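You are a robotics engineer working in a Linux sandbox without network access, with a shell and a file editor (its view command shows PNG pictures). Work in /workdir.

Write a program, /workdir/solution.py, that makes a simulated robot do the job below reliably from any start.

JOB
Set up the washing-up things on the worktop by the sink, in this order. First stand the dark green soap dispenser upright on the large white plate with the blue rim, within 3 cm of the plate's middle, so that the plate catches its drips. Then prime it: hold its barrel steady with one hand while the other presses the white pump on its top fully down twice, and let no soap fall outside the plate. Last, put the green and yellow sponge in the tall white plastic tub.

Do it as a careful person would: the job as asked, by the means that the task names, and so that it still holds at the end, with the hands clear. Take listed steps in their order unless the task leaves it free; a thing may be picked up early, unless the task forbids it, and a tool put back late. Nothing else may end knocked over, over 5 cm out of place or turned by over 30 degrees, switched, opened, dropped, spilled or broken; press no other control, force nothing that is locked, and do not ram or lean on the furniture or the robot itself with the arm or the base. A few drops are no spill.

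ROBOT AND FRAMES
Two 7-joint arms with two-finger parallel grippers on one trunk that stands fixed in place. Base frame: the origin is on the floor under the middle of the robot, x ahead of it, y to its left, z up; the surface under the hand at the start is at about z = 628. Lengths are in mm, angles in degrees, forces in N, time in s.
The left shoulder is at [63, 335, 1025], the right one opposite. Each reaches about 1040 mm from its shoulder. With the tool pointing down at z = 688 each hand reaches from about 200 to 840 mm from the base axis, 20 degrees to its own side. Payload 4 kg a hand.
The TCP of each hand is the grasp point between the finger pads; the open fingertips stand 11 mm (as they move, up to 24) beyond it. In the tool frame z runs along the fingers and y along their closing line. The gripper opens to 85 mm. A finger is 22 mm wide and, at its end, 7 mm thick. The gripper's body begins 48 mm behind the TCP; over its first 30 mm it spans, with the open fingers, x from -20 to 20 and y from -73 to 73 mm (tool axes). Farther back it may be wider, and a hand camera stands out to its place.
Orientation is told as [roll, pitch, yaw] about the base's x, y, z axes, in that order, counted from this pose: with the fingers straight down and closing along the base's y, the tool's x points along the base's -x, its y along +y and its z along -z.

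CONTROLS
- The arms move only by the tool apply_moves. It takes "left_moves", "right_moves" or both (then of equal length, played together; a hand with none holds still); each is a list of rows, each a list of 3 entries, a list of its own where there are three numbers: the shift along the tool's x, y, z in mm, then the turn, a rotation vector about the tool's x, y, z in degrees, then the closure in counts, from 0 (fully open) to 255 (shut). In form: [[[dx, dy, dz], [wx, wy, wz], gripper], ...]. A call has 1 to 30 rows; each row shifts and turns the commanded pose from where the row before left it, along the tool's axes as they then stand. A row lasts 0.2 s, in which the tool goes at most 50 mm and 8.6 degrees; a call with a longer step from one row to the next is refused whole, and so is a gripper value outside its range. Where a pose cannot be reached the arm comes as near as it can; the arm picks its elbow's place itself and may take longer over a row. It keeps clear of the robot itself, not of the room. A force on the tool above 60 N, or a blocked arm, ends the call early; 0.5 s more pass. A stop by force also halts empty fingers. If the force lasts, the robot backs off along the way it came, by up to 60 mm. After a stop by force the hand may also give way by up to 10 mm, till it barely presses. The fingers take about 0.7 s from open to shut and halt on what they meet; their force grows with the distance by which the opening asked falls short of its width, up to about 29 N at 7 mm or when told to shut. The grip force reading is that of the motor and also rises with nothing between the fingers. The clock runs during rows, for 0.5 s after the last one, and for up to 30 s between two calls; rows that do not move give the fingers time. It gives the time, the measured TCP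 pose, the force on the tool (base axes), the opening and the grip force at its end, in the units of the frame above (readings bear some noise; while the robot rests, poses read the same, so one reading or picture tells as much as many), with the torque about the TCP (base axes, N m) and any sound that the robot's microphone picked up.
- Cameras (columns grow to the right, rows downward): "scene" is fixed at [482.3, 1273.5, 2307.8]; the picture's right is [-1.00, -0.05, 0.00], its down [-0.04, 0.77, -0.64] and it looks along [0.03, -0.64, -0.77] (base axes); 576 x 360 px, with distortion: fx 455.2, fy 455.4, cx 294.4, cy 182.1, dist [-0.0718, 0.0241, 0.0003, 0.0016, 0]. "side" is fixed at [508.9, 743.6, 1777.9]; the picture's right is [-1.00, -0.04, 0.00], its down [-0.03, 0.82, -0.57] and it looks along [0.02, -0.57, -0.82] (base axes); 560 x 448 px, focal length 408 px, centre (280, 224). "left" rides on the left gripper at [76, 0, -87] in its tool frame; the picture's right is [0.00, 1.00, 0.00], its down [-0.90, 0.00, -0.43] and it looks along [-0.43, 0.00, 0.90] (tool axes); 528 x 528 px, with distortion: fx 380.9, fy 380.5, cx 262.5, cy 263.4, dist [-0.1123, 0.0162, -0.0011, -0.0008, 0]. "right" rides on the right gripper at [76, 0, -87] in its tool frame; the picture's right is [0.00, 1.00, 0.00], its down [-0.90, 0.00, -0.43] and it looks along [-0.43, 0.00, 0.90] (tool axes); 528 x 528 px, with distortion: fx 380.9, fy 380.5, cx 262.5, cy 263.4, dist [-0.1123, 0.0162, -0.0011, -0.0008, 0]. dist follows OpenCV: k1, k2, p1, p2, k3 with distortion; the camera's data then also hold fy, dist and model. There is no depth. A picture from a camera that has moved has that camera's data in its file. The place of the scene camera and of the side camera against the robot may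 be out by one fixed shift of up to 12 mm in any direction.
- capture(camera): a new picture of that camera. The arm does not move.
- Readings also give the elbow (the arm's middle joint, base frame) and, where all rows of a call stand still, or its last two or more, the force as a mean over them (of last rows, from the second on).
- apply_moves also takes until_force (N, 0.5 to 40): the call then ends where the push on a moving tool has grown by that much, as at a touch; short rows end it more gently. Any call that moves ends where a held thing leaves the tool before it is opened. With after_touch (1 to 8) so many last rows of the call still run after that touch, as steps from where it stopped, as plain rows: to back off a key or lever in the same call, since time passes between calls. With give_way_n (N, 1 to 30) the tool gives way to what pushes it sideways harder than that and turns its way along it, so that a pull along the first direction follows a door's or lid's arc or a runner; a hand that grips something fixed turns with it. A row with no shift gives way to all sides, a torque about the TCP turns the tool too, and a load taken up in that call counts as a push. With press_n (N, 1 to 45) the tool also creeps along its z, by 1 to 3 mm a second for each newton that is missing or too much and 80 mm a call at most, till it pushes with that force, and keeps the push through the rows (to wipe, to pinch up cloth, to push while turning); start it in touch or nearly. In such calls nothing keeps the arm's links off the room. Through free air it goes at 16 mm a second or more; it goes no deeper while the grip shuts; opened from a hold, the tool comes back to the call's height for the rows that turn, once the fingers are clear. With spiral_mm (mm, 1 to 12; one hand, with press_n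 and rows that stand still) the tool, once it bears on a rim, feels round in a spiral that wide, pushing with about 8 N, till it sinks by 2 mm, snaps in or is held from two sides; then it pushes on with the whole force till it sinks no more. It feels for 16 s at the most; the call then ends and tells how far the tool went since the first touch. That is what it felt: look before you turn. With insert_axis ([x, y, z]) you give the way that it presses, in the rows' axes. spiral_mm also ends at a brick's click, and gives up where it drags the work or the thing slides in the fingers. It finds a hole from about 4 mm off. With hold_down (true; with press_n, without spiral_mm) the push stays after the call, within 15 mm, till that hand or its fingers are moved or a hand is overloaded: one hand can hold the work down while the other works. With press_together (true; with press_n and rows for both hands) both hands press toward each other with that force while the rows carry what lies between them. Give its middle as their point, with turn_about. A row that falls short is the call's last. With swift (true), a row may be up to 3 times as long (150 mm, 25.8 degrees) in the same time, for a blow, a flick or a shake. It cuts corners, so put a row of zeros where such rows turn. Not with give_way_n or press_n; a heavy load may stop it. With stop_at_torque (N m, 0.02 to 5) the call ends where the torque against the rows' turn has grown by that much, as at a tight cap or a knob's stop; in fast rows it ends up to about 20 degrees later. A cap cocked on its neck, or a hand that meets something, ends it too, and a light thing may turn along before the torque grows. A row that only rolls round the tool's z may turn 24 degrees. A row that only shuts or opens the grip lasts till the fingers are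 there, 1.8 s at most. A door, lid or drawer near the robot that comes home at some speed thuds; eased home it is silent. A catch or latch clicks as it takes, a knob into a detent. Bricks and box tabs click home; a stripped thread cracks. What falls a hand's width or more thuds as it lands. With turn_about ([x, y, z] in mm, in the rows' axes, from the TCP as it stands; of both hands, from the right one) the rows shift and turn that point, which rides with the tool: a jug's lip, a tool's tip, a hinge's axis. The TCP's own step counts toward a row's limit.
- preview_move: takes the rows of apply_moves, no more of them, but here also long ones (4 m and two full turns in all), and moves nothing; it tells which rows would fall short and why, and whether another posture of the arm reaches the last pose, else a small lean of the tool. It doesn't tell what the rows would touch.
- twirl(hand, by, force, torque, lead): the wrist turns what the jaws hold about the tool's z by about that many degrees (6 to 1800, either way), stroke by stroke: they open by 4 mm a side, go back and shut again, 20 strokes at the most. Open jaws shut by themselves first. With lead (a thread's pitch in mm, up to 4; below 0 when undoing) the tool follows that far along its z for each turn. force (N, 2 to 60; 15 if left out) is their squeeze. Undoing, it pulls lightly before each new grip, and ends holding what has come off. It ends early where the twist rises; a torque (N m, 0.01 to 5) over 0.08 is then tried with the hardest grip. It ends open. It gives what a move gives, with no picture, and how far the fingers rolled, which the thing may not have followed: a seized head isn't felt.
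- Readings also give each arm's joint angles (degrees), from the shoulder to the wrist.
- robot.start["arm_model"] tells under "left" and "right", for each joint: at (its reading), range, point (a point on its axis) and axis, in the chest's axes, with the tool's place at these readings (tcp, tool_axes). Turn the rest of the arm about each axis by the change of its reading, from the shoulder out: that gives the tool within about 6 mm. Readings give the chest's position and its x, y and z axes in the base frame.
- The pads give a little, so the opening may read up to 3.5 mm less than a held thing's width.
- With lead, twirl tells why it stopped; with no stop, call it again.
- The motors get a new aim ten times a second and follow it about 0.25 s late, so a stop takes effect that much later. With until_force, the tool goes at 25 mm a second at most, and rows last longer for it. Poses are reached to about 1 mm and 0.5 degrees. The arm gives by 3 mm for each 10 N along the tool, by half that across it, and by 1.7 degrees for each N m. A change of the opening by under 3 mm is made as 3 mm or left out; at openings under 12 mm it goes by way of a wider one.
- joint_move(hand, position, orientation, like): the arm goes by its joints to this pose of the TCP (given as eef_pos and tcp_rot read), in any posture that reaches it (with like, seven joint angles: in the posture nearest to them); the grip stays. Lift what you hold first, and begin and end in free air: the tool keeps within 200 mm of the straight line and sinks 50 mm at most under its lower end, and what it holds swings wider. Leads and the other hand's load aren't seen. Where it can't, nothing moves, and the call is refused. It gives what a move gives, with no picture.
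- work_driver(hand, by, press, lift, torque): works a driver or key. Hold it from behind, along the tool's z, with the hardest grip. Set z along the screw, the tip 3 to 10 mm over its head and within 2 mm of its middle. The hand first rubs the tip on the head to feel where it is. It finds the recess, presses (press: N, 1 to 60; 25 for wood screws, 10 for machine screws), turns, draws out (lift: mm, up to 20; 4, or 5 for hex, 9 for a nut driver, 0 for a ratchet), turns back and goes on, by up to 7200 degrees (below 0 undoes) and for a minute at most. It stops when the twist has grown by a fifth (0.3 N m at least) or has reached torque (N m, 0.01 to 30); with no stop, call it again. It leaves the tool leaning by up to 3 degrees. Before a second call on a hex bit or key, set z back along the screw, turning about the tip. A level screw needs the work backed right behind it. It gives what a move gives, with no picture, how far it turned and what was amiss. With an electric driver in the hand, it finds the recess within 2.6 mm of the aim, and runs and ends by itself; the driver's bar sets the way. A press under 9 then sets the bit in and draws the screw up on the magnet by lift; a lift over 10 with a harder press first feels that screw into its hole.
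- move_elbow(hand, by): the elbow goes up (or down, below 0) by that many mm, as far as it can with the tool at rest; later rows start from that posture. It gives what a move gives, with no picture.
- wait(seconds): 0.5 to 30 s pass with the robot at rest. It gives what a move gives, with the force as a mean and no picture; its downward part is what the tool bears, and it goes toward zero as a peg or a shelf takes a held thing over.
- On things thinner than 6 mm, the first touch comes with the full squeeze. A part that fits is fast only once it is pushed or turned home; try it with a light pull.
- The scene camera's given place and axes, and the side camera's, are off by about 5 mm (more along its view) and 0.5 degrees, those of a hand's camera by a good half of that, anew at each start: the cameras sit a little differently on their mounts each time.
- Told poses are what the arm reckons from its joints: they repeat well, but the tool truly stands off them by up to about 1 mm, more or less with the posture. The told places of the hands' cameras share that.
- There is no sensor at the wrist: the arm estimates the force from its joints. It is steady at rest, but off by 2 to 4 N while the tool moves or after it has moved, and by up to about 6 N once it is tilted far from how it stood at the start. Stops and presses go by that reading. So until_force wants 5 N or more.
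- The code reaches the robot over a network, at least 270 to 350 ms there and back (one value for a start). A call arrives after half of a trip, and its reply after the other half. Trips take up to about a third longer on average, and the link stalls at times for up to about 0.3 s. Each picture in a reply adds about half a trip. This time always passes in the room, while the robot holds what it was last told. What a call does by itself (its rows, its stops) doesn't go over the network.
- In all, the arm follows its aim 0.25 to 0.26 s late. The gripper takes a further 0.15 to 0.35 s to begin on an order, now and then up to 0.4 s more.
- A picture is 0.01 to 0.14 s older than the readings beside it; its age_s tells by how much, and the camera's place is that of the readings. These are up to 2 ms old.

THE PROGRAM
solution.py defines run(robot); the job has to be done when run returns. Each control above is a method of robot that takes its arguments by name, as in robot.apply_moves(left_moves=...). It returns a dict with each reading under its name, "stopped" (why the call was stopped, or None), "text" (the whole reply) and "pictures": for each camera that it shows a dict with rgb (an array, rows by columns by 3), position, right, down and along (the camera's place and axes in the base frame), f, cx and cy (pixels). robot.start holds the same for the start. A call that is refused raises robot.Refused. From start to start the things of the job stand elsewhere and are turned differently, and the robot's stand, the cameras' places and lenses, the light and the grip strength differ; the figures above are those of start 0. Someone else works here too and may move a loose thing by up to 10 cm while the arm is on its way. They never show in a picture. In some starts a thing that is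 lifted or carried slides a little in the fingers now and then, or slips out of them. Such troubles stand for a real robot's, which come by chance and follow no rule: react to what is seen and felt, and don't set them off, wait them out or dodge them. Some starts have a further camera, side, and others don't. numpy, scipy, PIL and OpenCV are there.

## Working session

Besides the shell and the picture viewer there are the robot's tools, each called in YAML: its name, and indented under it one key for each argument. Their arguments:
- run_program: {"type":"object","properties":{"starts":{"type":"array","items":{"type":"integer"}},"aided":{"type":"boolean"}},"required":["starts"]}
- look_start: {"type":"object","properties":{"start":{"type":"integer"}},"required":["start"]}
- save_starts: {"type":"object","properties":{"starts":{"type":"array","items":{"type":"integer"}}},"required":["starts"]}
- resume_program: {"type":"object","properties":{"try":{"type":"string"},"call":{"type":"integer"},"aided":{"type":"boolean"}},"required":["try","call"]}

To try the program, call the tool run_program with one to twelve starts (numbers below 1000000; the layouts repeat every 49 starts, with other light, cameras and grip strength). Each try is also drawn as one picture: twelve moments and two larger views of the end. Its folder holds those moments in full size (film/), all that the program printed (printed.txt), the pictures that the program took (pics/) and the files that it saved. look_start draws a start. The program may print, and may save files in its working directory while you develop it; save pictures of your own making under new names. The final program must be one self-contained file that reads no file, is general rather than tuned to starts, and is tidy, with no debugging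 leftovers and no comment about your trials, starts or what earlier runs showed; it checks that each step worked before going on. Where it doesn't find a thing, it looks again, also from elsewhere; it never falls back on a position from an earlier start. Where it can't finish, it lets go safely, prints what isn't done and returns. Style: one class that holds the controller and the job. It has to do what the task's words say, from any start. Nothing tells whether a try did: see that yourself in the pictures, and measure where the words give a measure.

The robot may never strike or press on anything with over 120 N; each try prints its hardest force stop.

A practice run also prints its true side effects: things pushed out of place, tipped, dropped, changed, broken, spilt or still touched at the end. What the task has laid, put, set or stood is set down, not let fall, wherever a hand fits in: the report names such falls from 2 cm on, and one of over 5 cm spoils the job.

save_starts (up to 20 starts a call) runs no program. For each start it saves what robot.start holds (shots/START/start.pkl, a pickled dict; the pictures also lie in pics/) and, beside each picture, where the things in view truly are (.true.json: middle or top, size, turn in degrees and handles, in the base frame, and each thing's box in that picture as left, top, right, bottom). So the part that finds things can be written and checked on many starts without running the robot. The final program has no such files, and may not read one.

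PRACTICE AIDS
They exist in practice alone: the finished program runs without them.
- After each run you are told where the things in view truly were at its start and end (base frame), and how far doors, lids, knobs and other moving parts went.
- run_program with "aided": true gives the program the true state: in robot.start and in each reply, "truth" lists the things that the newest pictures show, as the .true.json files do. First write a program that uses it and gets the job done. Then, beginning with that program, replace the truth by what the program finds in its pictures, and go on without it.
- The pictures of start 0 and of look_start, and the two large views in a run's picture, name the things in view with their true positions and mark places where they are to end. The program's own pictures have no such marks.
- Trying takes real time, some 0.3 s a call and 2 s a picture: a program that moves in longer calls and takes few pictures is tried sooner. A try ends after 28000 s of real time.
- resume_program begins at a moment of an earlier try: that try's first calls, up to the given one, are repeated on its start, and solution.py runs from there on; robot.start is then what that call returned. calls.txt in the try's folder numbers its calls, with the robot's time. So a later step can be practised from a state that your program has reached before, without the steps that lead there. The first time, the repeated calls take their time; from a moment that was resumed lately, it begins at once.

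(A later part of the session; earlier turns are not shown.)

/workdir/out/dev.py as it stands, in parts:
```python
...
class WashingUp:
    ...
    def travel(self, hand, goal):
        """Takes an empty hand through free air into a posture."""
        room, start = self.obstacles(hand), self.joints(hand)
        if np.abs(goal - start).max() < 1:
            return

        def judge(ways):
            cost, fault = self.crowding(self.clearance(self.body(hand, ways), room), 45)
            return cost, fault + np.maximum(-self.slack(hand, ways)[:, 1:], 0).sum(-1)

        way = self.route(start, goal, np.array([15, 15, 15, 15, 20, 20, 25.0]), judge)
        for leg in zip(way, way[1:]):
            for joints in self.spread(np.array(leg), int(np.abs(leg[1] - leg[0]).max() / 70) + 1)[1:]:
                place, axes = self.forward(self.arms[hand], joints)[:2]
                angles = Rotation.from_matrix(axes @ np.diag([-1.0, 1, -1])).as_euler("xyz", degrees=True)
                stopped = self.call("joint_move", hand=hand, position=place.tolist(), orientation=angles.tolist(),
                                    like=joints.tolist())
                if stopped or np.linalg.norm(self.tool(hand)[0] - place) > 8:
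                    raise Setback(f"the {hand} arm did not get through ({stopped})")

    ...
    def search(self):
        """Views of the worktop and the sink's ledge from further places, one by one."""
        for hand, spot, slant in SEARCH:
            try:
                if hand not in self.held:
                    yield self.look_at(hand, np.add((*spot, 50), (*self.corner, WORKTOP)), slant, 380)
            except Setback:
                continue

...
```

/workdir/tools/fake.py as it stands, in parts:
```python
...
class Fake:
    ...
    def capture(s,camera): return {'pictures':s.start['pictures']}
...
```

```bash
cd /workdir && ls runs/032_start1055/film; python - <<'E'
from PIL import Image
import glob
d='/workdir/runs/032_start1055/'
fs=sorted(glob.glob(d+'film/*'))
o=Image.new('RGB',(1600,1100))
for i,f in enumerate([fs[4],fs[5],fs[6],fs[7]]):
    im=Image.open(f).convert('RGB'); w,h=im.size
    o.paste(im.crop((int(w*.1),int(h*.2),int(w*.7),h)).resize((400,333)),(400*i,0))
for i,n in enumerate(['032_right','059_right','064_right','081_left','086_right','096_left','099_left','104_right']):
    o.paste(Image.open(d+f'pics/{n}.png').convert('RGB').resize((383,383)),(400*(i%4),333+383*(i//4)))
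o.save('/workdir/out/b.png')
E
cat runs/032_start1055/pics/064_right.json; sed -n 1,110p src/00_head.py
```

```text
00_0s.png
01_32s.png
02_60s.png
03_84s.png
04_110s.png
05_132s.png
06_170s.png
07_203s.png
08_253s.png
09_315s.png
10_370s.png
11_440s.png
{"position": [717.2, -156.2, 996.0], "right": [0.1106, -0.9938, -0.0024], "down": [-0.7106, -0.0774, -0.6992], "along": [0.6948, 0.0791, -0.7149], "f": 380.9, "cx": 262.5, "cy": 263.4, "fy": 380.5, "dist": [-0.1123, 0.0162, -0.0011, -0.0008, 0], "model": "radial", "age_s": 0.048}"""Sets up the washing-up things: dispenser on the plate, two pump strokes, sponge in the tub.

Lengths are in mm and angles in degrees, in the robot's base frame. A hand's pose is five numbers:
x, y, z of the TCP, the heading of the side that carries the camera, and the lean of the fingers
from straight down toward that heading. The closing line thus always lies level.
"""
import itertools

import cv2
import numpy as np
from scipy import ndimage, optimize
from scipy.spatial.transform import Rotation

HANDS = ("left", "right")
OPEN = 85.0
CAMERA = (76, 0, -87)

# The things. Outlines are (radius, height over the foot).
WORKTOP = 810.0
BARREL = ((36, 0), (38, 3), (38, 86), (15, 110))
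COLLAR = ((13.8, 108), (13.8, 122))
STEM = ((5, 123), (5, 149))
HEAD = ((14.4, 149.5), (14.4, 160))
NOZZLE_LENGTH, NOZZLE_HEIGHT, NOZZLE_RADIUS, STROKE = 65.0, 153.5, 4.2, 14.0
PLATE_RADIUS, PLATE_HEIGHT, PLATE_FLOOR = 110.0, 27.0, 8.0
TUB, TUB_FLOOR = ((47.5, 0), (57.5, 130)), 5.0
GLASS = ((31, 0), (41, 118))
BOWL = ((25, 0), (48, 25), (58, 56))
SPONGE = np.array([93.0, 62.5, 32.0])
VESSELS = {"plate": (((55, 0), (PLATE_RADIUS, PLATE_HEIGHT - 2), (PLATE_RADIUS, PLATE_HEIGHT)), "china"),
           "tub": (TUB, "white"), "glass": (GLASS, "glass"), "bowl": (BOWL, "china")}

# The robot's own column, and the space that the hands keep out of until they have seen what is in it.
TRUNK = (-70, 0, 90, 0, 1750)
UNSEEN = (((150, -1500, 0), (1500, 1500, WORKTOP + 165)), ((640, -1500, 0), (1500, 1500, 2000)))

# The kitchen's fixtures, measured from the point of the worktop's front edge that is in line with
# the sink's left side. Boxes are two corners; posts are x, y, radius, foot, top.
SILL = 566.0
BOXES = (((-30, 0, -810), (700, 1500, 0)), ((-30, -1500, -810), (700, 0, 4)),
         ((SILL, -1500, 0), (700, 1500, 115)), ((624, -1500, 0), (900, 1500, 900)), ((380, 665, 0), (700, 1500, 260)))
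POSTS = ((499, -421, 25, 0, 15), (499, -421, 19, 0, 100), (499, -421, 14, 0, 400),
         (524, -459, 25, 50, 190), (459, -452, 22, 330, 440), (419, -482, 22, 360, 450),
         (379, -514, 22, 340, 440), (341, -544, 22, 290, 400))
BAGS = ((494, 6, 63, 230, 650), (494, -54, 63, 230, 650), (494, -4, 40, 199, 230), (494, -44, 40, 199, 230),
        (493, -180, 62, 255, 630), (493, -224, 62, 255, 630), (493, -184, 38, 226, 255), (493, -220, 38, 226, 255))
BASIN = ((90, -800), (462, -29))
LEDGE = 4.0
WORK_AREA, LEDGE_AREA = ((0, 0), (570, 630)), ((450, -420), (570, 0))

# Where the hands look from at first, measured likewise, as poses.
LOOKOUTS = (("left", (170, 460, 380, 0, 28)), ("left", (240, 240, 290, 0, 50)),
            ("right", (300, -260, 230, 0, 64)), ("right", (290, -40, 230, 10, 64)))
# Where they search for a lost thing: hand, place and slant of the view.
SEARCH = (("left", (230, 200), 10), ("left", (230, 450), 10), ("left", (420, 180), 35), ("right", (470, -60), 50),
          ("right", (480, -280), 50), ("left", (420, 430), 35))
# Side grips on the barrel as lean, height over the foot and how much they are disliked.
BARREL_GRIPS = ((80, 68, 0), (70, 64, 15), (87, 78, 25), (60, 62, 60), (80, 73, 45))
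STAND_OFF = 75.0
# Farther from its shoulder than this, an arm sinks under the dispenser's weight.
LOADED_REACH = 955.0
# Room is left under a carried thing for it to slide this far in the fingers. Beyond that it is gripped anew.
SLIDE_ROOM = 11.0
# The farthest that the barrel can slide and still be held. It is assumed for a slide that is felt but not seen.
WORST_SLIDE = 32.0
# Grips on a lying thing as lean and the further lean that stands it up, and how far the sponge is squeezed.
FALLEN_GRIPS = ((-10, 90), (-20, 90), (-32, 90), (32, -90))
SPONGE_GRIPS = ((-20, 90), (-38, 90), (48, -90))
SQUEEZE = 12.5
MOST_SETBACKS = 14

# Pictures are redrawn for this pinhole camera. MOUNTS are the shifts that a hand's camera may have
# against its told place, and PAD_EDGES the edges of an open finger that show which it is.
PICTURE = 600
PINHOLE = np.array([[380, 0, PICTURE / 2], [0, 380, PICTURE / 2], [0, 0, 1.0]])
MOUNTS = np.array(list(itertools.product(np.arange(-7, 7.1, 0.5), repeat=3)))
PAD_EDGES = (((11, 49.5, -24), (11, 48.9, 6)), ((11, 43.9, -24), (11, 43.9, 6)),
             ((11, 44.5, 8.2), (11, 48.5, 8.2)), ((11, 44.5, -26.5), (11, 48.5, -26.5)),
             ((-11, 42.6, -24), (-11, 42.6, 7)), ((-6, 42.6, 11), (6, 42.6, 11)))


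class Setback(Exception):
    """A step did not go as planned."""


class WashingUp:
    """The controller and the job."""

    def __init__(self, robot):
        self.robot = robot
        self.state = robot.start
        self.random = np.random.default_rng(0)
        self.arms = {hand: self.read_arm(hand) for hand in HANDS}
        self.asked_gap = {hand: OPEN for hand in HANDS}
        self.mount_score = {hand: -1e-6 * np.linalg.norm(MOUNTS, axis=1) for hand in HANDS}
        self.tints = {hand: np.zeros((0, 3)) for hand in HANDS}
        self.corner = None
        self.bags = []
        self.things = {}
        self.last_view = {}
        self.clutter = None
        self.held = {}
        self.fetched = False
        self.on_plate = False
        self.strokes = 0
        self.stowed = False
        self.setbacks = 0
```

View /workdir/out/b.png

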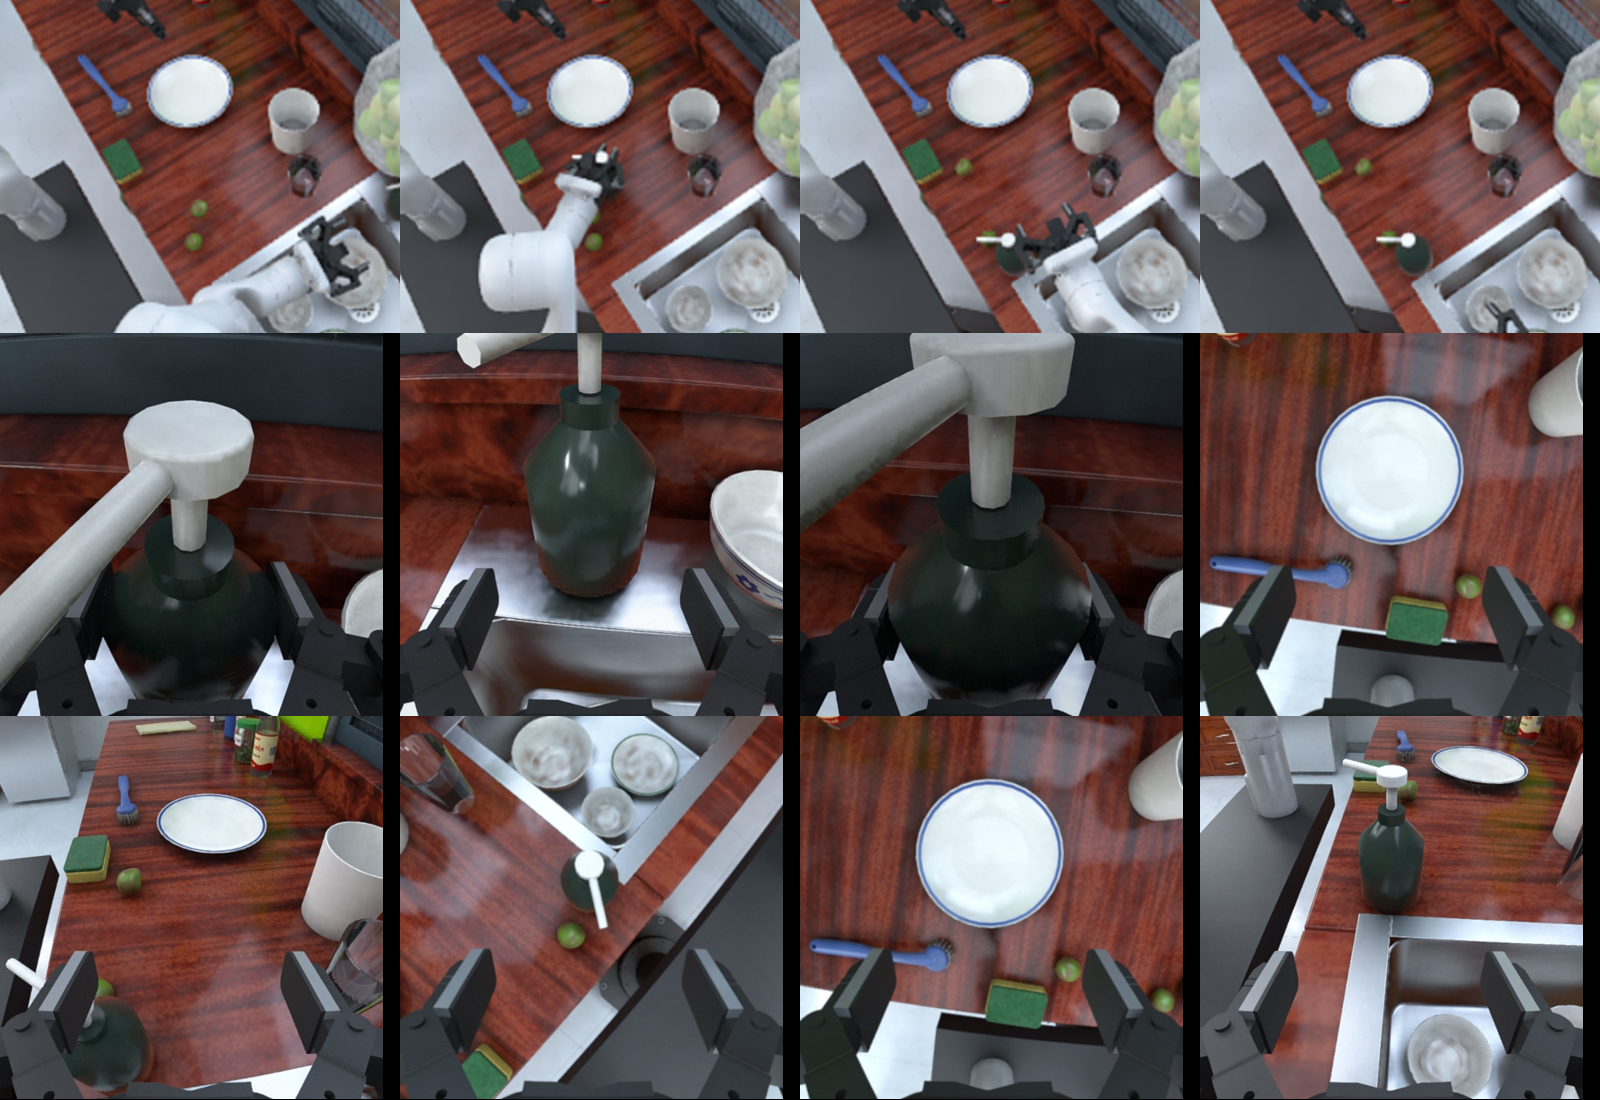

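```bash
cd /workdir && ls runs/032_start1055; cat src/20_room.py; cat > solution.py <<'E'
def run(robot):
    s = robot.start
    print({k: v for k, v in s.items() if k.startswith("right") or k in ("time", "stopped")})
    for camera in ("right", "left", "scene", "side"):
        try:
            robot.capture(camera=camera)
        except robot.Refused as refusal:
            print(refusal)
E
```

```text
calls.txt
film
film.png
pics
printed.txt
solution.py
    # ------------------------------------------------------------------ keeping clear

    @staticmethod
    def fingertip(gap):
        """How far the fingertips stand beyond the TCP."""
        return 24 - 13 * (gap / OPEN) ** 2.7

    @classmethod
    def hand_balls(cls, gap):
        """The gripper, its camera and the wrist as balls (x, y, z, radius) in the tool frame."""
        tip = cls.fingertip(gap)
        knuckle, crank = np.array([gap / 2 + 21.5, tip - 49]), np.array([57 + gap / 14, -68 - gap / 6])
        balls = [(0, 0, -64, 18), (0, 0, -122, 42), (0, 0, -160, 42), (0, 0, -205, 45), (0, 0, -255, 48),
                 (0, 0, -309, 56), (84, 0, -97, 21), (56, 0, -114, 10), (62, 0, -155, 21)]
        for side in (-1, 1):
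            balls += [(x, side * (gap / 2 + 6.5), tip - back, 7) for x in (-5, 5) for back in (6, 18, 30)]
            balls += [(x, *(knuckle + (crank - knuckle) * share) * [side, 1], 11.5)
                      for x in (-6, 6) for share in (0, 0.33, 0.67, 1)]
            balls += [(0, side * 24, -72, 21), (62, side * 30, -155, 21)]
            balls += [(-42, side * 9, z, 18) for z in (-92, -107)]
        return np.array(balls, float)

    @staticmethod
    def placed(balls, place, axes):
        """Balls given in the tool frame, in the base frame."""
        centres = place[..., None, :] + balls[..., :3] @ np.swapaxes(axes, -1, -2)
        return np.concatenate([centres, np.broadcast_to(balls[..., 3:], centres.shape[:-1] + (1,))], -1)

    def arm_balls(self, hand, joints):
        points = self.forward(self.arms[hand], joints)[2]
        centres = self.spread(points[..., [1, 3, 5], :], 5)[..., 2:-1, :]
        return np.concatenate([centres, np.full(centres.shape[:-1] + (1,), 56.0)], -1)

    def hand_with_load(self, hand):
        """A hand as it is now and what it holds, as balls in the tool frame."""
        balls, (place, axes) = self.hand_balls(self.gap(hand)), self.tool(hand)
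        if hand not in self.held:
            return balls
        load = self.balls_of(self.held[hand]["name"])
        load = np.concatenate([load, load[load[:, 2] <= np.median(load[:, 2])] - (0, 0, SLIDE_ROOM, 0)])
        return np.concatenate([balls, self.placed(load, -place @ axes, axes.T)])

    def body(self, hand, joints):
        """The whole arm with its hand, as balls."""
        place, axes = self.forward(self.arms[hand], joints)[:2]
        gripper = self.placed(self.hand_balls(self.gap(hand)), place, axes)
        return np.concatenate([gripper, self.arm_balls(hand, joints)], -2)

    def balls_of(self, name):
        """The dispenser or the sponge as balls, where it was last seen."""
        thing = self.things[name]
        if name == "sponge":
            centres = self.choices(np.linspace(-37, 37, 6), (-22, 0, 22), (-7, 7)).T
            return self.placed(np.insert(centres, 3, 10, 1), thing["place"], thing["axes"])
        balls = [(0, 0, 38, 38), (0, 0, 64, 38), (0, 0, 86, 29), (0, 0, 115, 16), (0, 0, 148, 16)]
        balls += [(along, 0, NOZZLE_HEIGHT, 6) for along in (25, 37, 49, 60)]
        balls += [(*(28 * self.level(heading)[:2]), 10, 11) for heading in np.arange(0, 360, 45.0)]
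        return self.placed(np.array(balls, float), thing["place"], thing["axes"])

    def posts_of(self, name):
        """A thing as upright posts: x, y, radius, foot and top."""
        thing = self.things[name]
        x, y, foot = thing["place"]
        if name in VESSELS:
            radius, height = VESSELS[name][0][-1]
            return [(x, y, radius, foot, foot + height)]
        if name == "dispenser" and thing["axes"][2, 2] > 0.9:
            spout = thing["place"] + np.outer((25, 38, 50, 61), thing["axes"][:, 0])
            return ([(x, y, 38, foot, foot + 92), (x, y, 27, foot, foot + 104), (x, y, 15, foot, foot + 160)]
                    + [(*point[:2], 6, foot + 148, foot + 158) for point in spout])
        balls = self.balls_of(name)[:9] if name == "dispenser" else self.placed(
            np.insert(self.choices((-30, 0, 30), (-15, 15), (0,)).T, 3, 18, 1), thing["place"], thing["axes"])
        return [(x, y, radius, z - radius, z + radius) for x, y, z, radius in balls]

    def obstacles(self, hand, without=()):
        """What a hand has to keep clear of: boxes, upright posts, the tub, and the other arm as balls.

        Things can be left out by name, and so can the "bags", the "worktop" and the other "arm".
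        """
        other = HANDS[hand == "left"]
        room = {"boxes": list(UNSEEN), "posts": [TRUNK], "tubs": [],
                "balls": [] if "arm" in without else self.body(other, self.joints(other))}
        if self.corner is not None:
            room["boxes"] = list(np.add(BOXES[1:] if "worktop" in without else BOXES, (*self.corner, WORKTOP)))
            room["boxes"] += UNSEEN[:1] if self.clutter is None else ()
            room["posts"] += [*np.add(POSTS, (*self.corner, 0, WORKTOP, WORKTOP)), *(self.clutter or ())]
            room["posts"] += [] if "bags" in without else self.bags
        for name in sorted(set(self.things) - set(without) - {self.held.get(hand, {}).get("name")}):
            if name == "tub":
                room["tubs"].append(self.things[name]["place"])
            else:
                room["posts"] += self.posts_of(name)
        return room

    @staticmethod
    def clearance(balls, room):
        """The least distance between any of the balls and the room."""
        x, y, z, radius = np.moveaxis(balls.astype(np.float32), -1, 0)
        least = np.full(x.shape, 1000, np.float32)

        def listed(kind):
            return np.array(room.get(kind, ()), float).tolist()

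        def outside(*gaps):
            inside = np.minimum(np.maximum.reduce(gaps), 0)
            return inside + np.sqrt(sum(np.maximum(gap, 0) ** 2 for gap in gaps))

        for low, high in listed("boxes"):
            least = np.minimum(least, outside(*(np.maximum(a - v, v - b) for v, a, b in zip((x, y, z), low, high))))
        for px, py, size, foot, top in listed("posts"):
            sideways = np.sqrt((x - px) ** 2 + (y - py) ** 2) - size
            least = np.minimum(least, outside(sideways, np.maximum(foot - z, z - top)))
        for px, py, foot in listed("tubs"):
            wall = np.interp(z - foot, *np.array(TUB).T[::-1]) - 1.5
            sideways = np.abs(np.sqrt((x - px) ** 2 + (y - py) ** 2) - wall) - 1.5
            least = np.minimum(least, outside(sideways, z - foot - TUB[-1][1]))
        low, high = ([bound(values) for values in (x, y, z)] for bound in (np.min, np.max))
        for px, py, pz, size in listed("balls"):
            if np.all(np.abs(np.clip((px, py, pz), low, high) - (px, py, pz)) < size + 110):
                least = np.minimum(least, np.sqrt((x - px) ** 2 + (y - py) ** 2 + (z - pz) ** 2) - size - 6)
        return (least - radius).min(-1)

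    def bag_push(self, balls):
        """How far balls come within a finger's width of the hanging bags, which swing aside when brushed."""
        return np.maximum(8 - self.clearance(balls, {"posts": self.bags}), 0)
```

resume_program:
  try: "032_start1055"
  call: 54

```text
start 1055: the program ran to its end; ended at 138 s after 4 calls; force stops 0; side effects: muddy lime was pushed out of place; soap pump is still touched; picture: runs/033_start1055/film.png
truly, at the start (base frame, mm): dish soap dispenser middle [771.0, -149.0, 875.0], turned -114.0 degrees; dinner plate middle [528.0, 401.0, 824.0], turned -80.0 degrees; soap pump middle [762.0, -145.0, 965.0], slid to -0.0 (shut 0.0, open 14.0); sponge middle [291.0, 323.0, 826.0]; white tub middle [675.0, 150.0, 875.0], turned 178.0 degrees; sink tap spout middle [692.0, -512.0, 1154.0], turned to 0.0 degrees (shut 0.0, open 60.0); muddy lime middle [382.0, 110.0, 829.0], turned -90.0 degrees; muddy lime middle [332.0, 50.0, 828.0], turned -90.0 degrees; tall glass middle [612.0, 19.0, 868.0], turned -90.0 degrees
truly, at the end (base frame, mm): dish soap dispenser middle [409.0, 170.0, 873.0], turned -127.0 degrees; dinner plate middle [528.0, 401.0, 824.0], turned -80.0 degrees; soap pump middle [406.0, 173.0, 964.0], slid to -0.0 (shut 0.0, open 14.0); sponge middle [291.0, 323.0, 826.0]; white tub middle [675.0, 150.0, 875.0], turned 178.0 degrees; muddy lime middle [360.0, 107.0, 829.0], turned -64.0 degrees; muddy lime middle [332.0, 50.0, 828.0], turned -90.0 degrees; tall glass middle [612.0, 19.0, 868.0], turned -90.0 degrees; top window-side drawer middle [435.0, 312.0, 608.0], slid to -0.0 (shut 0.0, open 360.0); dish brush middle [350.0, 560.0, 830.0], turned -85.0 degrees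; opened fish sauce bottle cap middle [720.0, 660.0, 1004.0], turned -90.0 degrees; bag of chayote middle [745.0, -70.0, 1234.0], turned -90.0 degrees; opened fish sauce bottle middle [720.0, 660.0, 910.0], turned -90.0 degrees; rice bowl middle [440.0, -172.0, 656.0], turned -90.0 degrees
truly, parts that move: soap pump slides from 0 (shut) to 14 (open) mm: -0 at the start, -0 to -0 on the way, -0 at the end; sink tap spout turns from 0 (shut) to 60 (open) degrees: 0 at the start, 0 to 0 on the way, 0 at the end; sink tap lever turns from 0 (shut) to 40 (open) degrees: -0 at the start, -0 to -0 on the way, -0 at the end; top window-side drawer slides from 0 (shut) to 360 (open) mm: -0 at the start, -0 to -0 on the way, -0 at the end
{'stopped': None, 'time': 134.9, 'right_eef_pos': [450.4, 166.4, 936.6], 'right_tcp_rot': [0.8, 70.9, -140.7], 'right_wrist_force': [-3.9, -2.2, -3.4], 'right_mean force': [-3.47, -2.06, -3.51], 'right_moment': [0.24, -0.54, 0.14], 'right_finger_gap': 85.2, 'right_grip_force': 0.0, 'right_joint angles': [54.3, 41.8, -11.4, 124.4, -29.3, -61.5, 14.7], 'right_elbow': [228.0, -105.9, 1339.0], "right joints allow a turn about the tool's z of": [310.0, -170.0]}
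```

resume_program:
  try: "032_start1055"
  call: 55

```text
start 1055: the program ran to its end; ended at 140 s after 4 calls; force stops 0; side effects: muddy lime was pushed out of place; soap is still touched; picture: runs/034_start1055/film.png
truly, at the start (base frame, mm): dish soap dispenser middle [771.0, -149.0, 875.0], turned -114.0 degrees; dinner plate middle [528.0, 401.0, 824.0], turned -80.0 degrees; soap pump middle [762.0, -145.0, 965.0], slid to -0.0 (shut 0.0, open 14.0); sponge middle [291.0, 323.0, 826.0]; white tub middle [675.0, 150.0, 875.0], turned 178.0 degrees; sink tap spout middle [692.0, -512.0, 1154.0], turned to 0.0 degrees (shut 0.0, open 60.0); muddy lime middle [382.0, 110.0, 829.0], turned -90.0 degrees; muddy lime middle [332.0, 50.0, 828.0], turned -90.0 degrees; tall glass middle [612.0, 19.0, 868.0], turned -90.0 degrees
truly, at the end (base frame, mm): dish soap dispenser middle [365.0, 143.0, 875.0], turned -115.0 degrees; dinner plate middle [528.0, 401.0, 824.0], turned -80.0 degrees; soap pump middle [358.0, 134.0, 965.0], slid to -0.0 (shut 0.0, open 14.0); sponge middle [291.0, 323.0, 826.0]; white tub middle [675.0, 150.0, 875.0], turned 178.0 degrees; muddy lime middle [362.0, 88.0, 829.0], turned -52.0 degrees; muddy lime middle [332.0, 50.0, 828.0], turned -90.0 degrees; tall glass middle [612.0, 19.0, 868.0], turned -90.0 degrees; dish brush middle [350.0, 560.0, 830.0], turned -85.0 degrees; top window-side drawer middle [435.0, 312.0, 608.0], slid to -0.0 (shut 0.0, open 360.0); opened fish sauce bottle cap middle [720.0, 660.0, 1004.0], turned -90.0 degrees; rice bowl middle [440.0, -172.0, 656.0], turned -90.0 degrees; opened fish sauce bottle middle [720.0, 660.0, 910.0], turned -90.0 degrees
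truly, parts that move: soap pump slides from 0 (shut) to 14 (open) mm: -0 at the start, -0 to -0 on the way, -0 at the end; sink tap spout turns from 0 (shut) to 60 (open) degrees: 0 at the start, 0 to 0 on the way, 0 at the end; top window-side drawer slides from 0 (shut) to 360 (open) mm: -0 at the start, -0 to -0 on the way, -0 at the end
{'stopped': None, 'time': 137.4, 'right_eef_pos': [388.1, 116.2, 937.7], 'right_tcp_rot': [0.5, 70.9, -141.0], 'right_wrist_force': [-3.3, -0.7, -0.1], 'right_moment': [0.18, -0.11, -0.07], 'right_finger_gap': 85.2, 'right_grip_force': 0.3, 'right_joint angles': [59.0, 39.9, -13.5, 137.5, -33.7, -72.7, 9.7], 'right_elbow': [203.1, -101.9, 1348.1], "right joints allow a turn about the tool's z of": [250.0, -170.0]}
```

resume_program:
  try: "032_start1055"
  call: 56

```text
start 1055: the program ran to its end; ended at 143 s after 4 calls; force stops 0; side effects: muddy lime was pushed out of place; soap is still touched; picture: runs/035_start1055/film.png
truly, at the start (base frame, mm): dish soap dispenser middle [771.0, -149.0, 875.0], turned -114.0 degrees; dinner plate middle [528.0, 401.0, 824.0], turned -80.0 degrees; soap pump middle [762.0, -145.0, 965.0], slid to -0.0 (shut 0.0, open 14.0); sponge middle [291.0, 323.0, 826.0]; white tub middle [675.0, 150.0, 875.0], turned 178.0 degrees; sink tap spout middle [692.0, -512.0, 1154.0], turned to 0.0 degrees (shut 0.0, open 60.0); muddy lime middle [382.0, 110.0, 829.0], turned -90.0 degrees; muddy lime middle [332.0, 50.0, 828.0], turned -90.0 degrees; tall glass middle [612.0, 19.0, 868.0], turned -90.0 degrees
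truly, at the end (base frame, mm): dish soap dispenser middle [365.0, 143.0, 875.0], turned -115.0 degrees; dinner plate middle [528.0, 401.0, 824.0], turned -80.0 degrees; soap pump middle [358.0, 135.0, 965.0], slid to -0.0 (shut 0.0, open 14.0); sponge middle [291.0, 323.0, 826.0]; white tub middle [675.0, 150.0, 875.0], turned 178.0 degrees; muddy lime middle [362.0, 88.0, 829.0], turned -52.0 degrees; muddy lime middle [332.0, 50.0, 828.0], turned -90.0 degrees; tall glass middle [612.0, 19.0, 868.0], turned -90.0 degrees; dish brush middle [350.0, 560.0, 830.0], turned -85.0 degrees; top window-side drawer middle [435.0, 312.0, 608.0], slid to -0.0 (shut 0.0, open 360.0); rice bowl middle [440.0, -172.0, 656.0], turned -90.0 degrees
truly, parts that move: soap pump slides from 0 (shut) to 14 (open) mm: -0 at the start, -0 to -0 on the way, -0 at the end; sink tap spout turns from 0 (shut) to 60 (open) degrees: 0 at the start, 0 to 0 on the way, 0 at the end; top window-side drawer slides from 0 (shut) to 360 (open) mm: -0 at the start, -0 to -0 on the way, -0 at the end
{'stopped': None, 'time': 140.5, 'right_eef_pos': [388.2, 116.1, 937.4], 'right_tcp_rot': [0.1, 70.8, -141.3], 'right_wrist_force': [-3.8, -0.2, -0.8], 'right_moment': [0.14, -0.34, -0.12], 'right_finger_gap': 85.2, 'right_grip_force': 0.2, 'right_joint angles': [59.0, 39.8, -13.5, 137.5, -33.7, -72.4, 9.7], 'right_elbow': [203.1, -102.9, 1349.1]}
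```

resume_program:
  try: "032_start1055"
  call: 58

```text
start 1055: the program ran to its end; ended at 150 s after 4 calls; force stops 0; side effects: muddy lime was pushed out of place; muddy lime was pushed out of place; picture: runs/036_start1055/film.png
truly, at the start (base frame, mm): dish soap dispenser middle [771.0, -149.0, 875.0], turned -114.0 degrees; dinner plate middle [528.0, 401.0, 824.0], turned -80.0 degrees; soap pump middle [762.0, -145.0, 965.0], slid to -0.0 (shut 0.0, open 14.0); sponge middle [291.0, 323.0, 826.0]; white tub middle [675.0, 150.0, 875.0], turned 178.0 degrees; sink tap spout middle [692.0, -512.0, 1154.0], turned to 0.0 degrees (shut 0.0, open 60.0); muddy lime middle [382.0, 110.0, 829.0], turned -90.0 degrees; muddy lime middle [332.0, 50.0, 828.0], turned -90.0 degrees; tall glass middle [612.0, 19.0, 868.0], turned -90.0 degrees
truly, at the end (base frame, mm): dish soap dispenser middle [351.0, -8.0, 871.0], turned -127.0 degrees; dinner plate middle [528.0, 401.0, 824.0], turned -80.0 degrees; soap pump middle [344.0, -2.0, 961.0], slid to -0.0 (shut 0.0, open 14.0); sponge middle [291.0, 323.0, 826.0]; white tub middle [675.0, 150.0, 875.0], turned 178.0 degrees; muddy lime middle [366.0, 246.0, 829.0], turned -39.0 degrees; muddy lime middle [326.0, 62.0, 828.0], turned -104.0 degrees; tall glass middle [612.0, 19.0, 868.0], turned -90.0 degrees; dish brush middle [350.0, 560.0, 830.0], turned -85.0 degrees; bag of lemons middle [744.0, -248.0, 1236.0], turned -90.0 degrees; bag of chayote middle [745.0, -70.0, 1234.0], turned -90.0 degrees; rice bowl middle [440.0, -172.0, 656.0], turned -90.0 degrees
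truly, parts that move: soap pump slides from 0 (shut) to 14 (open) mm: -0 at the start, -0 to -0 on the way, -0 at the end; sink tap spout turns from 0 (shut) to 60 (open) degrees: 0 at the start, 0 to 0 on the way, 0 at the end; top window-side drawer slides from 0 (shut) to 360 (open) mm: -0 at the start, -0 to -0 on the way, -0 at the end
{'stopped': None, 'time': 147.6, 'right_eef_pos': [384.6, -176.5, 1056.5], 'right_tcp_rot': [-13.5, 45.3, -173.8], 'right_wrist_force': [-3.0, -2.2, -0.5], 'right_moment': [0.27, -0.28, 0.14], 'right_finger_gap': 85.2, 'right_grip_force': 0.1, 'right_joint angles': [13.9, -19.7, -7.4, 138.6, -18.5, 14.8, 5.9], 'right_elbow': [-76.9, -369.9, 1421.1]}
```

```bash
cd /workdir && cp out/final_v3.py solution.py && python - <<'E'
from PIL import Image
import glob
o=Image.new('RGB',(1600,1000))
for i,r in enumerate(('033','034','035','036')):
    d=f'/workdir/runs/{r}_start1055/'
    fs=sorted(glob.glob(d+'pics/*.png')); print([f[-14:] for f in fs])
    o.paste(Image.open([f for f in fs if 'right' in f][-1]).convert('RGB').resize((400,400)),(400*i,0))
    im=Image.open(sorted(glob.glob(d+'film/*'))[-1]).convert('RGB'); w,h=im.size
    o.paste(im.crop((int(w*.25),int(h*.45),int(w*.5),int(h*.85))).resize((400,400),Image.LANCZOS),(400*i,400))
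o.crop((0,0,1600,800)).save('/workdir/out/b.png')
E
```

```text
['/074_right.png', 's/075_left.png', '/076_scene.png', 's/077_side.png']
['/076_right.png', 's/077_left.png', '/078_scene.png', 's/079_side.png']
['/078_right.png', 's/079_left.png', '/080_scene.png', 's/081_side.png']
['/080_right.png', 's/082_left.png', '/083_scene.png', 's/084_side.png']
```

View /workdir/out/b.png

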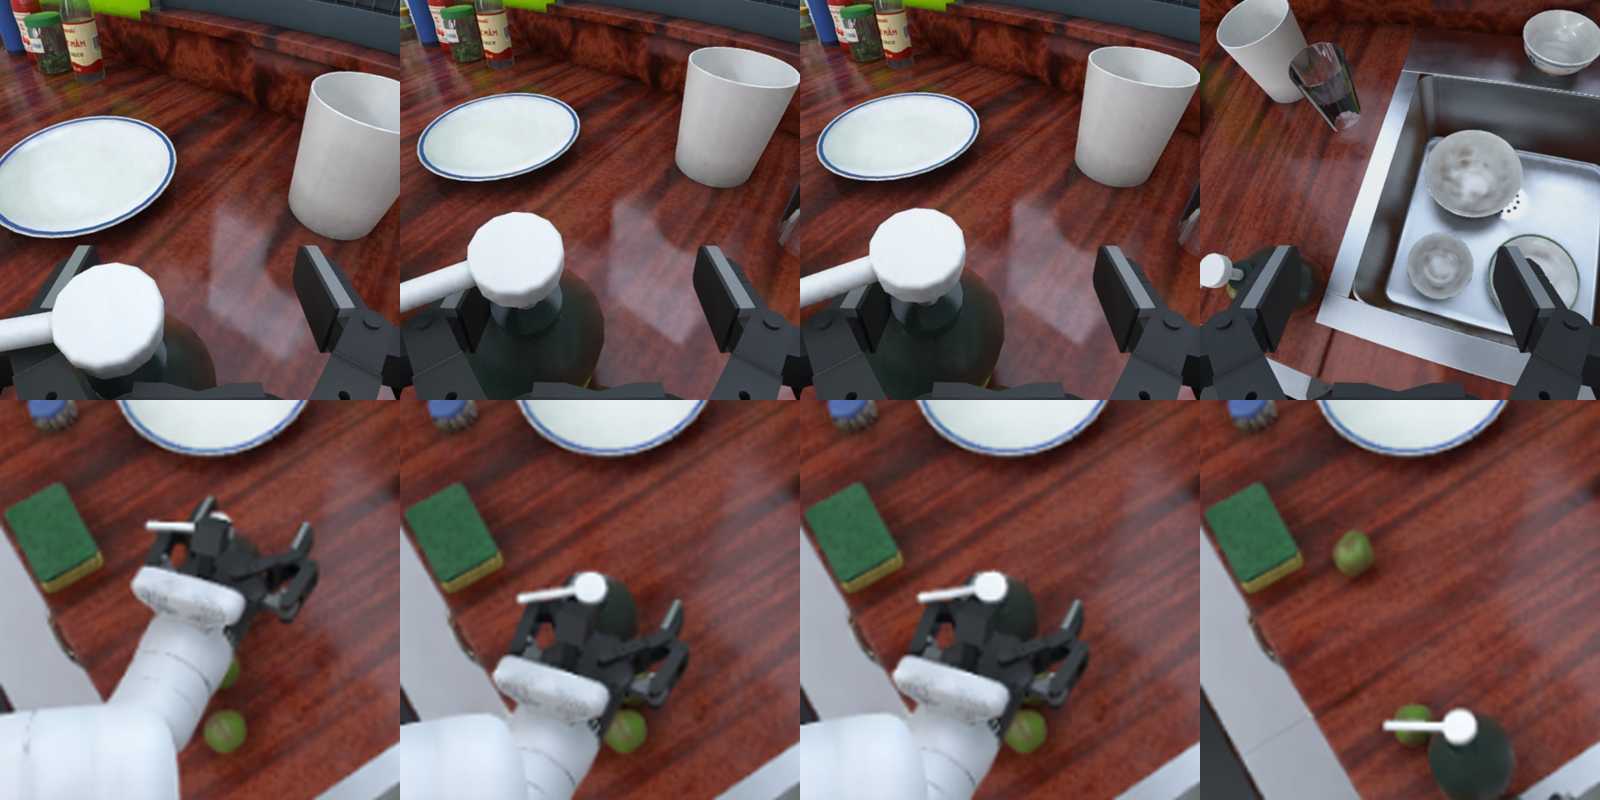

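```bash
cd /workdir && for f in runs/0[123]*/printed.txt; do if grep -qE "left the tool|slipped out" $f; then echo "$(dirname $f | cut -c6-): $(grep -E 'Setback|Not fin' $f | sed -e 's/Setback: //; s/; the commanded pose is now the measured one//; s/did not get through//; s/(stopped in row/(/' | cut -c1-70 | tr '\n' '|' | cut -c1-260)"; fi; done; ls -d runs/0[123]* | wc -l; for t in $(grep -l "left the tool" runs/02*/trace.txt); do echo == $t; grep -B1 -A3 "left the tool" $t | grep -v RECOVER | cut -c1-130 | head -5; done
```

```text
015_start52: the right hand  ( 3 (right hand): the held thing left the tool).|the dispenser was not found.|the dispenser was not found.|the dispenser was not found.|Not finished: the dispenser is not on the plate; the dispenser is not |
032_start1055: the dispenser has slid in the fingers and needs a new grip.|the right hand  ( 5 (right hand): the held thing left the tool).|the dispenser has fallen over.|
032_start1057: the right hand  ( 5 (right hand): the held thing left the tool).|
148
```

```bash
cd /workdir && cat src/10_kin.py | sed -n 1,75p; cat tools/off.py | head -60; cat tools/tr.sh; cat tools/end.py
```

```text
    # ------------------------------------------------------------------ poses and kinematics

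    @staticmethod
    def level(heading):
        """The level unit vector with this heading."""
        angle = np.radians(heading)
        return np.stack([np.cos(angle), np.sin(angle), np.zeros_like(angle)], -1)

    @staticmethod
    def wrap(angle):
        return (angle + 180) % 360 - 180

    @classmethod
    def axes(cls, pose):
        """The tool's axes, as columns, for poses."""
        ahead, lean = cls.level(pose[..., 3]), np.radians(pose[..., 4:5])
        x = ahead * np.cos(lean) + np.array([0, 0, 1]) * np.sin(lean)
        z = ahead * np.sin(lean) - np.array([0, 0, 1]) * np.cos(lean)
        return np.stack([x, np.cross(z, x), z], -1)

    @classmethod
    def shifted(cls, pose, ahead=0.0, aside=0.0, up=0.0, turn=0.0):
        """Poses moved along their heading, to the left of it and upward, then turned about the vertical."""
        moved = np.array(pose, float)
        moved[..., :3] += cls.level(moved[..., 3]) * np.asarray(ahead)[..., None]
        moved[..., :3] += cls.level(moved[..., 3] + 90) * np.asarray(aside)[..., None]
        moved[..., 2] += up
        moved[..., 3] += turn
        return moved

    @staticmethod
    def spread(corners, steps):
        """Evenly spaced points along straight legs between the corners (second axis from the end)."""
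        share = np.arange(1, steps + 1)[:, None] / steps
        legs = corners[..., :-1, None, :] * (1 - share) + corners[..., 1:, None, :] * share
        return np.concatenate([corners[..., :1, :], legs.reshape(*corners.shape[:-2], -1, corners.shape[-1])], -2)

    @staticmethod
    def choices(*options):
        """Every combination of the options, as one array for each option."""
        return np.array(list(itertools.product(*options)), float).T

    def tool(self, hand):
        """The measured place and axes of a tool."""
        turn = Rotation.from_euler("xyz", self.state[f"{hand}_tcp_rot"], degrees=True).as_matrix()
        return np.array(self.state[f"{hand}_eef_pos"], float), turn @ np.diag([-1.0, 1, -1])

    def pose(self, hand):
        place, axes = self.tool(hand)
        heading = np.degrees(np.arctan2(axes[0, 1], -axes[1, 1]))
        return np.array([*place, heading, np.degrees(np.arctan2(axes[2, 0], -axes[2, 2]))])

    def joints(self, hand):
        return np.array(self.state[f"{hand}_joint angles"], float)

    def gap(self, hand):
        return min(self.state[f"{hand}_finger_gap"], OPEN)

    def read_arm(self, hand):
        """An arm's model in the base frame, restated for all joints at zero."""
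        model, chest = self.state["arm_model"][hand], np.array(self.state["chest axes"]).T
        origin, direction = np.array(self.state["chest position"]), np.array(model["axis"]) @ chest.T
        arm = {"point": np.array(model["point"]) @ chest.T + origin, "tcp": chest @ model["tcp"] + origin,
               "axis": direction / np.linalg.norm(direction, axis=1, keepdims=True),
               "axes": Rotation.from_matrix(chest @ np.array(model["tool_axes"]).T).as_matrix(),
               "range": np.array(model["range"])}
        arm["tcp"], arm["axes"], arm["point"], arm["axis"] = self.forward(arm, -np.array(model["at"]))
        return arm

    @staticmethod
    def forward(arm, joints):
        """The tool's place and axes and each joint's point and axis, for any stack of postures."""
        turn = np.broadcast_to(np.eye(3), joints.shape[:-1] + (3, 3))
        shift, points, directions = np.zeros(joints.shape[:-1] + (3,)), [], []
        for point, axis, angle in zip(arm["point"], arm["axis"], np.moveaxis(np.radians(joints), -1, 0)):
"""offline check of the planning on the true layouts"""
import sys,os,time,traceback; sys.path[:0]=['/workdir/tools','/workdir/out']
import numpy as np; np.set_printoptions(precision=0,suppress=True,linewidth=150)
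from scipy.spatial.transform import Rotation
from fake import Fake; from lay import layout; import dev, pickle
def world(s):
    T=layout(s); limes=[t for k,t in T.items() if isinstance(k,tuple)]
    lime=max((t['centre'] for t in limes),key=lambda c:c[0])
    corner=np.array(lime[:2])-(170,245)+(1.5,4)
    for n,r in (('dish brush',(99,606)),('opened fish sauce bottle',(469,706)),('mung bean jar',(459,826)),('bag of chayote',(494,-24)),('rice bowl',(514,-236))):
        if n in T: corner=np.array(T[n]['centre'][:2])-r
    corner=np.array({31:(300,-95),37:(300,-46),21:(300,-46),1:(251,-96),9:(301,-146),32:(251,-96)}.get(s,corner),float)
    if 'sink tap spout' in T: corner=np.array(T['sink tap spout']['pivot'][:2])-(499,-421)
    W={}
    for n,k in (('plate','dinner plate'),('tub','white tub'),('glass','tall glass')):
        if k in T: W[n]={'place':np.array([*T[k]['centre'][:2],810.])}
    W['bowl']={'place':np.array([*(corner+(516,-235)),814.])}
    d=T['dish soap dispenser']; W['dispenser']={'place':np.array([*d['centre'][:2],814.]),'axes':Rotation.from_euler('z',d['yaw']-90,degrees=True).as_matrix()}
    c=np.array(T['sponge']['corners']); e=max((c[1]-c[0],c[2]-c[1]),key=np.linalg.norm)
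    W['sponge']={'place':np.array([*T['sponge']['centre'][:2],826.]),'axes':Rotation.from_euler('z',np.arctan2(e[1],e[0])).as_matrix()}
    cl=[(*(corner+p),r,810,850) for p,r in (((169,241),23),((119,181),23),((107,510),27),((102,554),26),((99,606),26))]
    return corner,W,cl
class Off(dev.WashingUp):
    def look(s,hand): s.last_view[hand]=None
    def view(s,h,p): return None
    def find_corner(s,v): s.corner=s.W[0]; s.bags=list(np.add(dev.BAGS,(*s.corner,0,810,810))); return True
    def find_clutter(s,v): s.clutter=s.W[2]
    def find(s,name,v):
        if name not in s.things and name in s.W[1]: s.things[name]=s.W[1][name]
        return True
    def find_on_plate(s,v): return s.things['dispenser']
    def set_gap(s,h,g):
        r=super().set_gap(h,g)
        if s.want: s.robot.s[h+'_finger_gap']=s.want; s.robot.hold[h]=s.want; s.want=None; return s.gap(h)
        s.robot.hold[h]=0; s.robot.s[h+'_finger_gap']=g; return g
    want=None
    def holds(s,h): return True
    def check_hold(s,h): s.held[h]["checked"]=s.gap(h); return True
    def sponge_in_tub(s): return np.linalg.norm((s.things['sponge']['place']-s.things['tub']['place'])[:2])<50
    def take_hold(s,h,n,a,w):
        s.want=w; super().take_hold(h,n,a,w); s.log.append(f'{n[:1]}{s.pose(h)[3:]}')
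    def let_go(s,h,g=85.):
        n=s.held[h]["name"]; t=s.things[n]['place']; p=s.bag_push(s.placed(s.hand_with_load(h),*s.tool(h)))
        s.log.append(f'>{s.pose(h)[3:]}'+(f'z{t[2]-855:.0f},d{np.linalg.norm((s.pose(h)-s.held[h]["rest"])[:2]):.0f}' if n=='sponge' else f'o{np.linalg.norm((t-s.things["plate"]["place"])[:2]):.0f}')+(f'BAG{p:.0f}' if p>8 else '')); super().let_go(h,g)
    def slide(s,h,*c,**k):
        if 'until_force' in k and h=='right': c=[s.shifted(c[0],up=5)]
        super().slide(h,*c,**k); return False
    def press_pump(s): s.strokes+=1; s.log.append(f'P{s.pose("left")[3:]}' if s.strokes==1 else '')
def trial(k,W=None):
    r=Fake(k%60); J=Off(r); r.job=J; J.W=W or world(k); J.log=[]; t=time.time()
    try: J.survey(); J.stand_dispenser(); J.prime(); J.stow_sponge(); J.check_plate(); res='ok'
    except dev.Setback as e: res='FAIL '+str(e)+' @'+'/'.join(f.name for f in traceback.extract_tb(e.__traceback__)[1:4])
    print(k,res,r.n,f'{time.time()-t:.0f}s',' '.join(J.log).replace('.','').replace('  ',' ').replace('[ ','['),flush=True)
    return J
if __name__=='__main__':
  for k in (list(map(int,sys.argv[1:])) or range(49)): trial(k)
#!/bin/bash
# trace without travel lines, from a time on
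awk -v t=${2:-0} '($1+0>=t && $1+0>0){on=1} on' /workdir/runs/$1/trace.txt | grep -v "travel" | sed -E 's/ q \[[^]]*\]//; s/ +/ /g; s/\[ /[/g; s/ \]/]/g; s/np.float64//g; s/array//g' | cut -c1-${3:-170}


def run(robot):
    WashingUp(robot).run()
```

```bash
cd /workdir && cat tools/fake.py; sed -n 18,40p runs/032_start1057/calls.txt | paste - - -; ls runs/032_start1057/pics | grep png | head -20 | paste - - - - -
```

```text
import pickle,numpy as np
from scipy.spatial.transform import Rotation
class Fake:
    """kinematic stand-in for the robot, for checking plans offline"""
    class Refused(Exception): pass
    def __init__(s,start):
        s.start=pickle.load(open(f'/workdir/shots/{start}/start.pkl','rb')); s.s=dict(s.start); s.job=None; s.n=0; s.hold={'left':0,'right':0}; s.s['stopped']=None
    def setq(s,h,q):
        p,R=s.job.forward(s.job.arms[h],np.array(q))[:2]
        s.s=dict(s.s); s.s[h+'_joint angles']=list(q); s.s[h+'_eef_pos']=list(p)
        s.s[h+'_tcp_rot']=list(Rotation.from_matrix(R@np.diag([-1.,1,-1])).as_euler('xyz',degrees=True))
    def joint_move(s,hand,position,orientation,like): s.n+=1; s.setq(hand,like); return s.s
    def capture(s,camera): return {'pictures':s.start['pictures']}
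    def wait(s,seconds): return s.s
    def apply_moves(s,left_moves=None,right_moves=None,**kw):
        s.n+=1
        h='left' if left_moves else 'right'; q=np.array(s.s[h+'_joint angles']); J=s.job
        p,R=J.forward(J.arms[h],q)[:2]; lim=J.arms[h]['range']
        for d,w,g in left_moves or right_moves:
            assert np.linalg.norm(d)<=50 and np.linalg.norm(w)<=8.6,(d,w)
            p=p+R@d; R=R@Rotation.from_rotvec(w,degrees=True).as_matrix()
            pose=np.array([*p,np.degrees(np.arctan2(R[0,1],-R[1,1])),np.degrees(np.arctan2(R[2,0],-R[2,2]))])
            q=np.clip(J.settle(h,q,pose,4)[0],lim[:,0],lim[:,1])
        s.setq(h,q); s.s[h+'_finger_gap']=max(s.hold[h],float(np.interp(g,(0,100,180,255),(85,52,24.8,0))))
        return s.s
18 55.6 s joint_move	19 56.0 s capture	20 60.2 s joint_move
21 62.3 s joint_move	22 64.3 s joint_move	23 64.6 s capture
24 67.5 s apply_moves	25 69.7 s apply_moves	26 71.7 s apply_moves
27 72.1 s capture	28 76.8 s apply_moves	29 81.4 s apply_moves
30 84.2 s wait	31 85.8 s apply_moves	32 87.7 s apply_moves
33 89.4 s apply_moves	34 90.5 s apply_moves	35 92.0 s apply_moves
36 94.4 s apply_moves	37 97.4 s joint_move	38 102.1 s joint_move
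39 104.3 s joint_move	40 106.4 s joint_move	
000_left.png	000_right.png	000_scene.png	000_side.png	005_left.png
008_left.png	012_left.png	019_right.png	021_right.png	025_left.png
030_right.png	035_right.png	055_left.png	059_right.png	062_left.png
067_right.png	072_right.png	078_right.png	082_left.png	083_right.png
```

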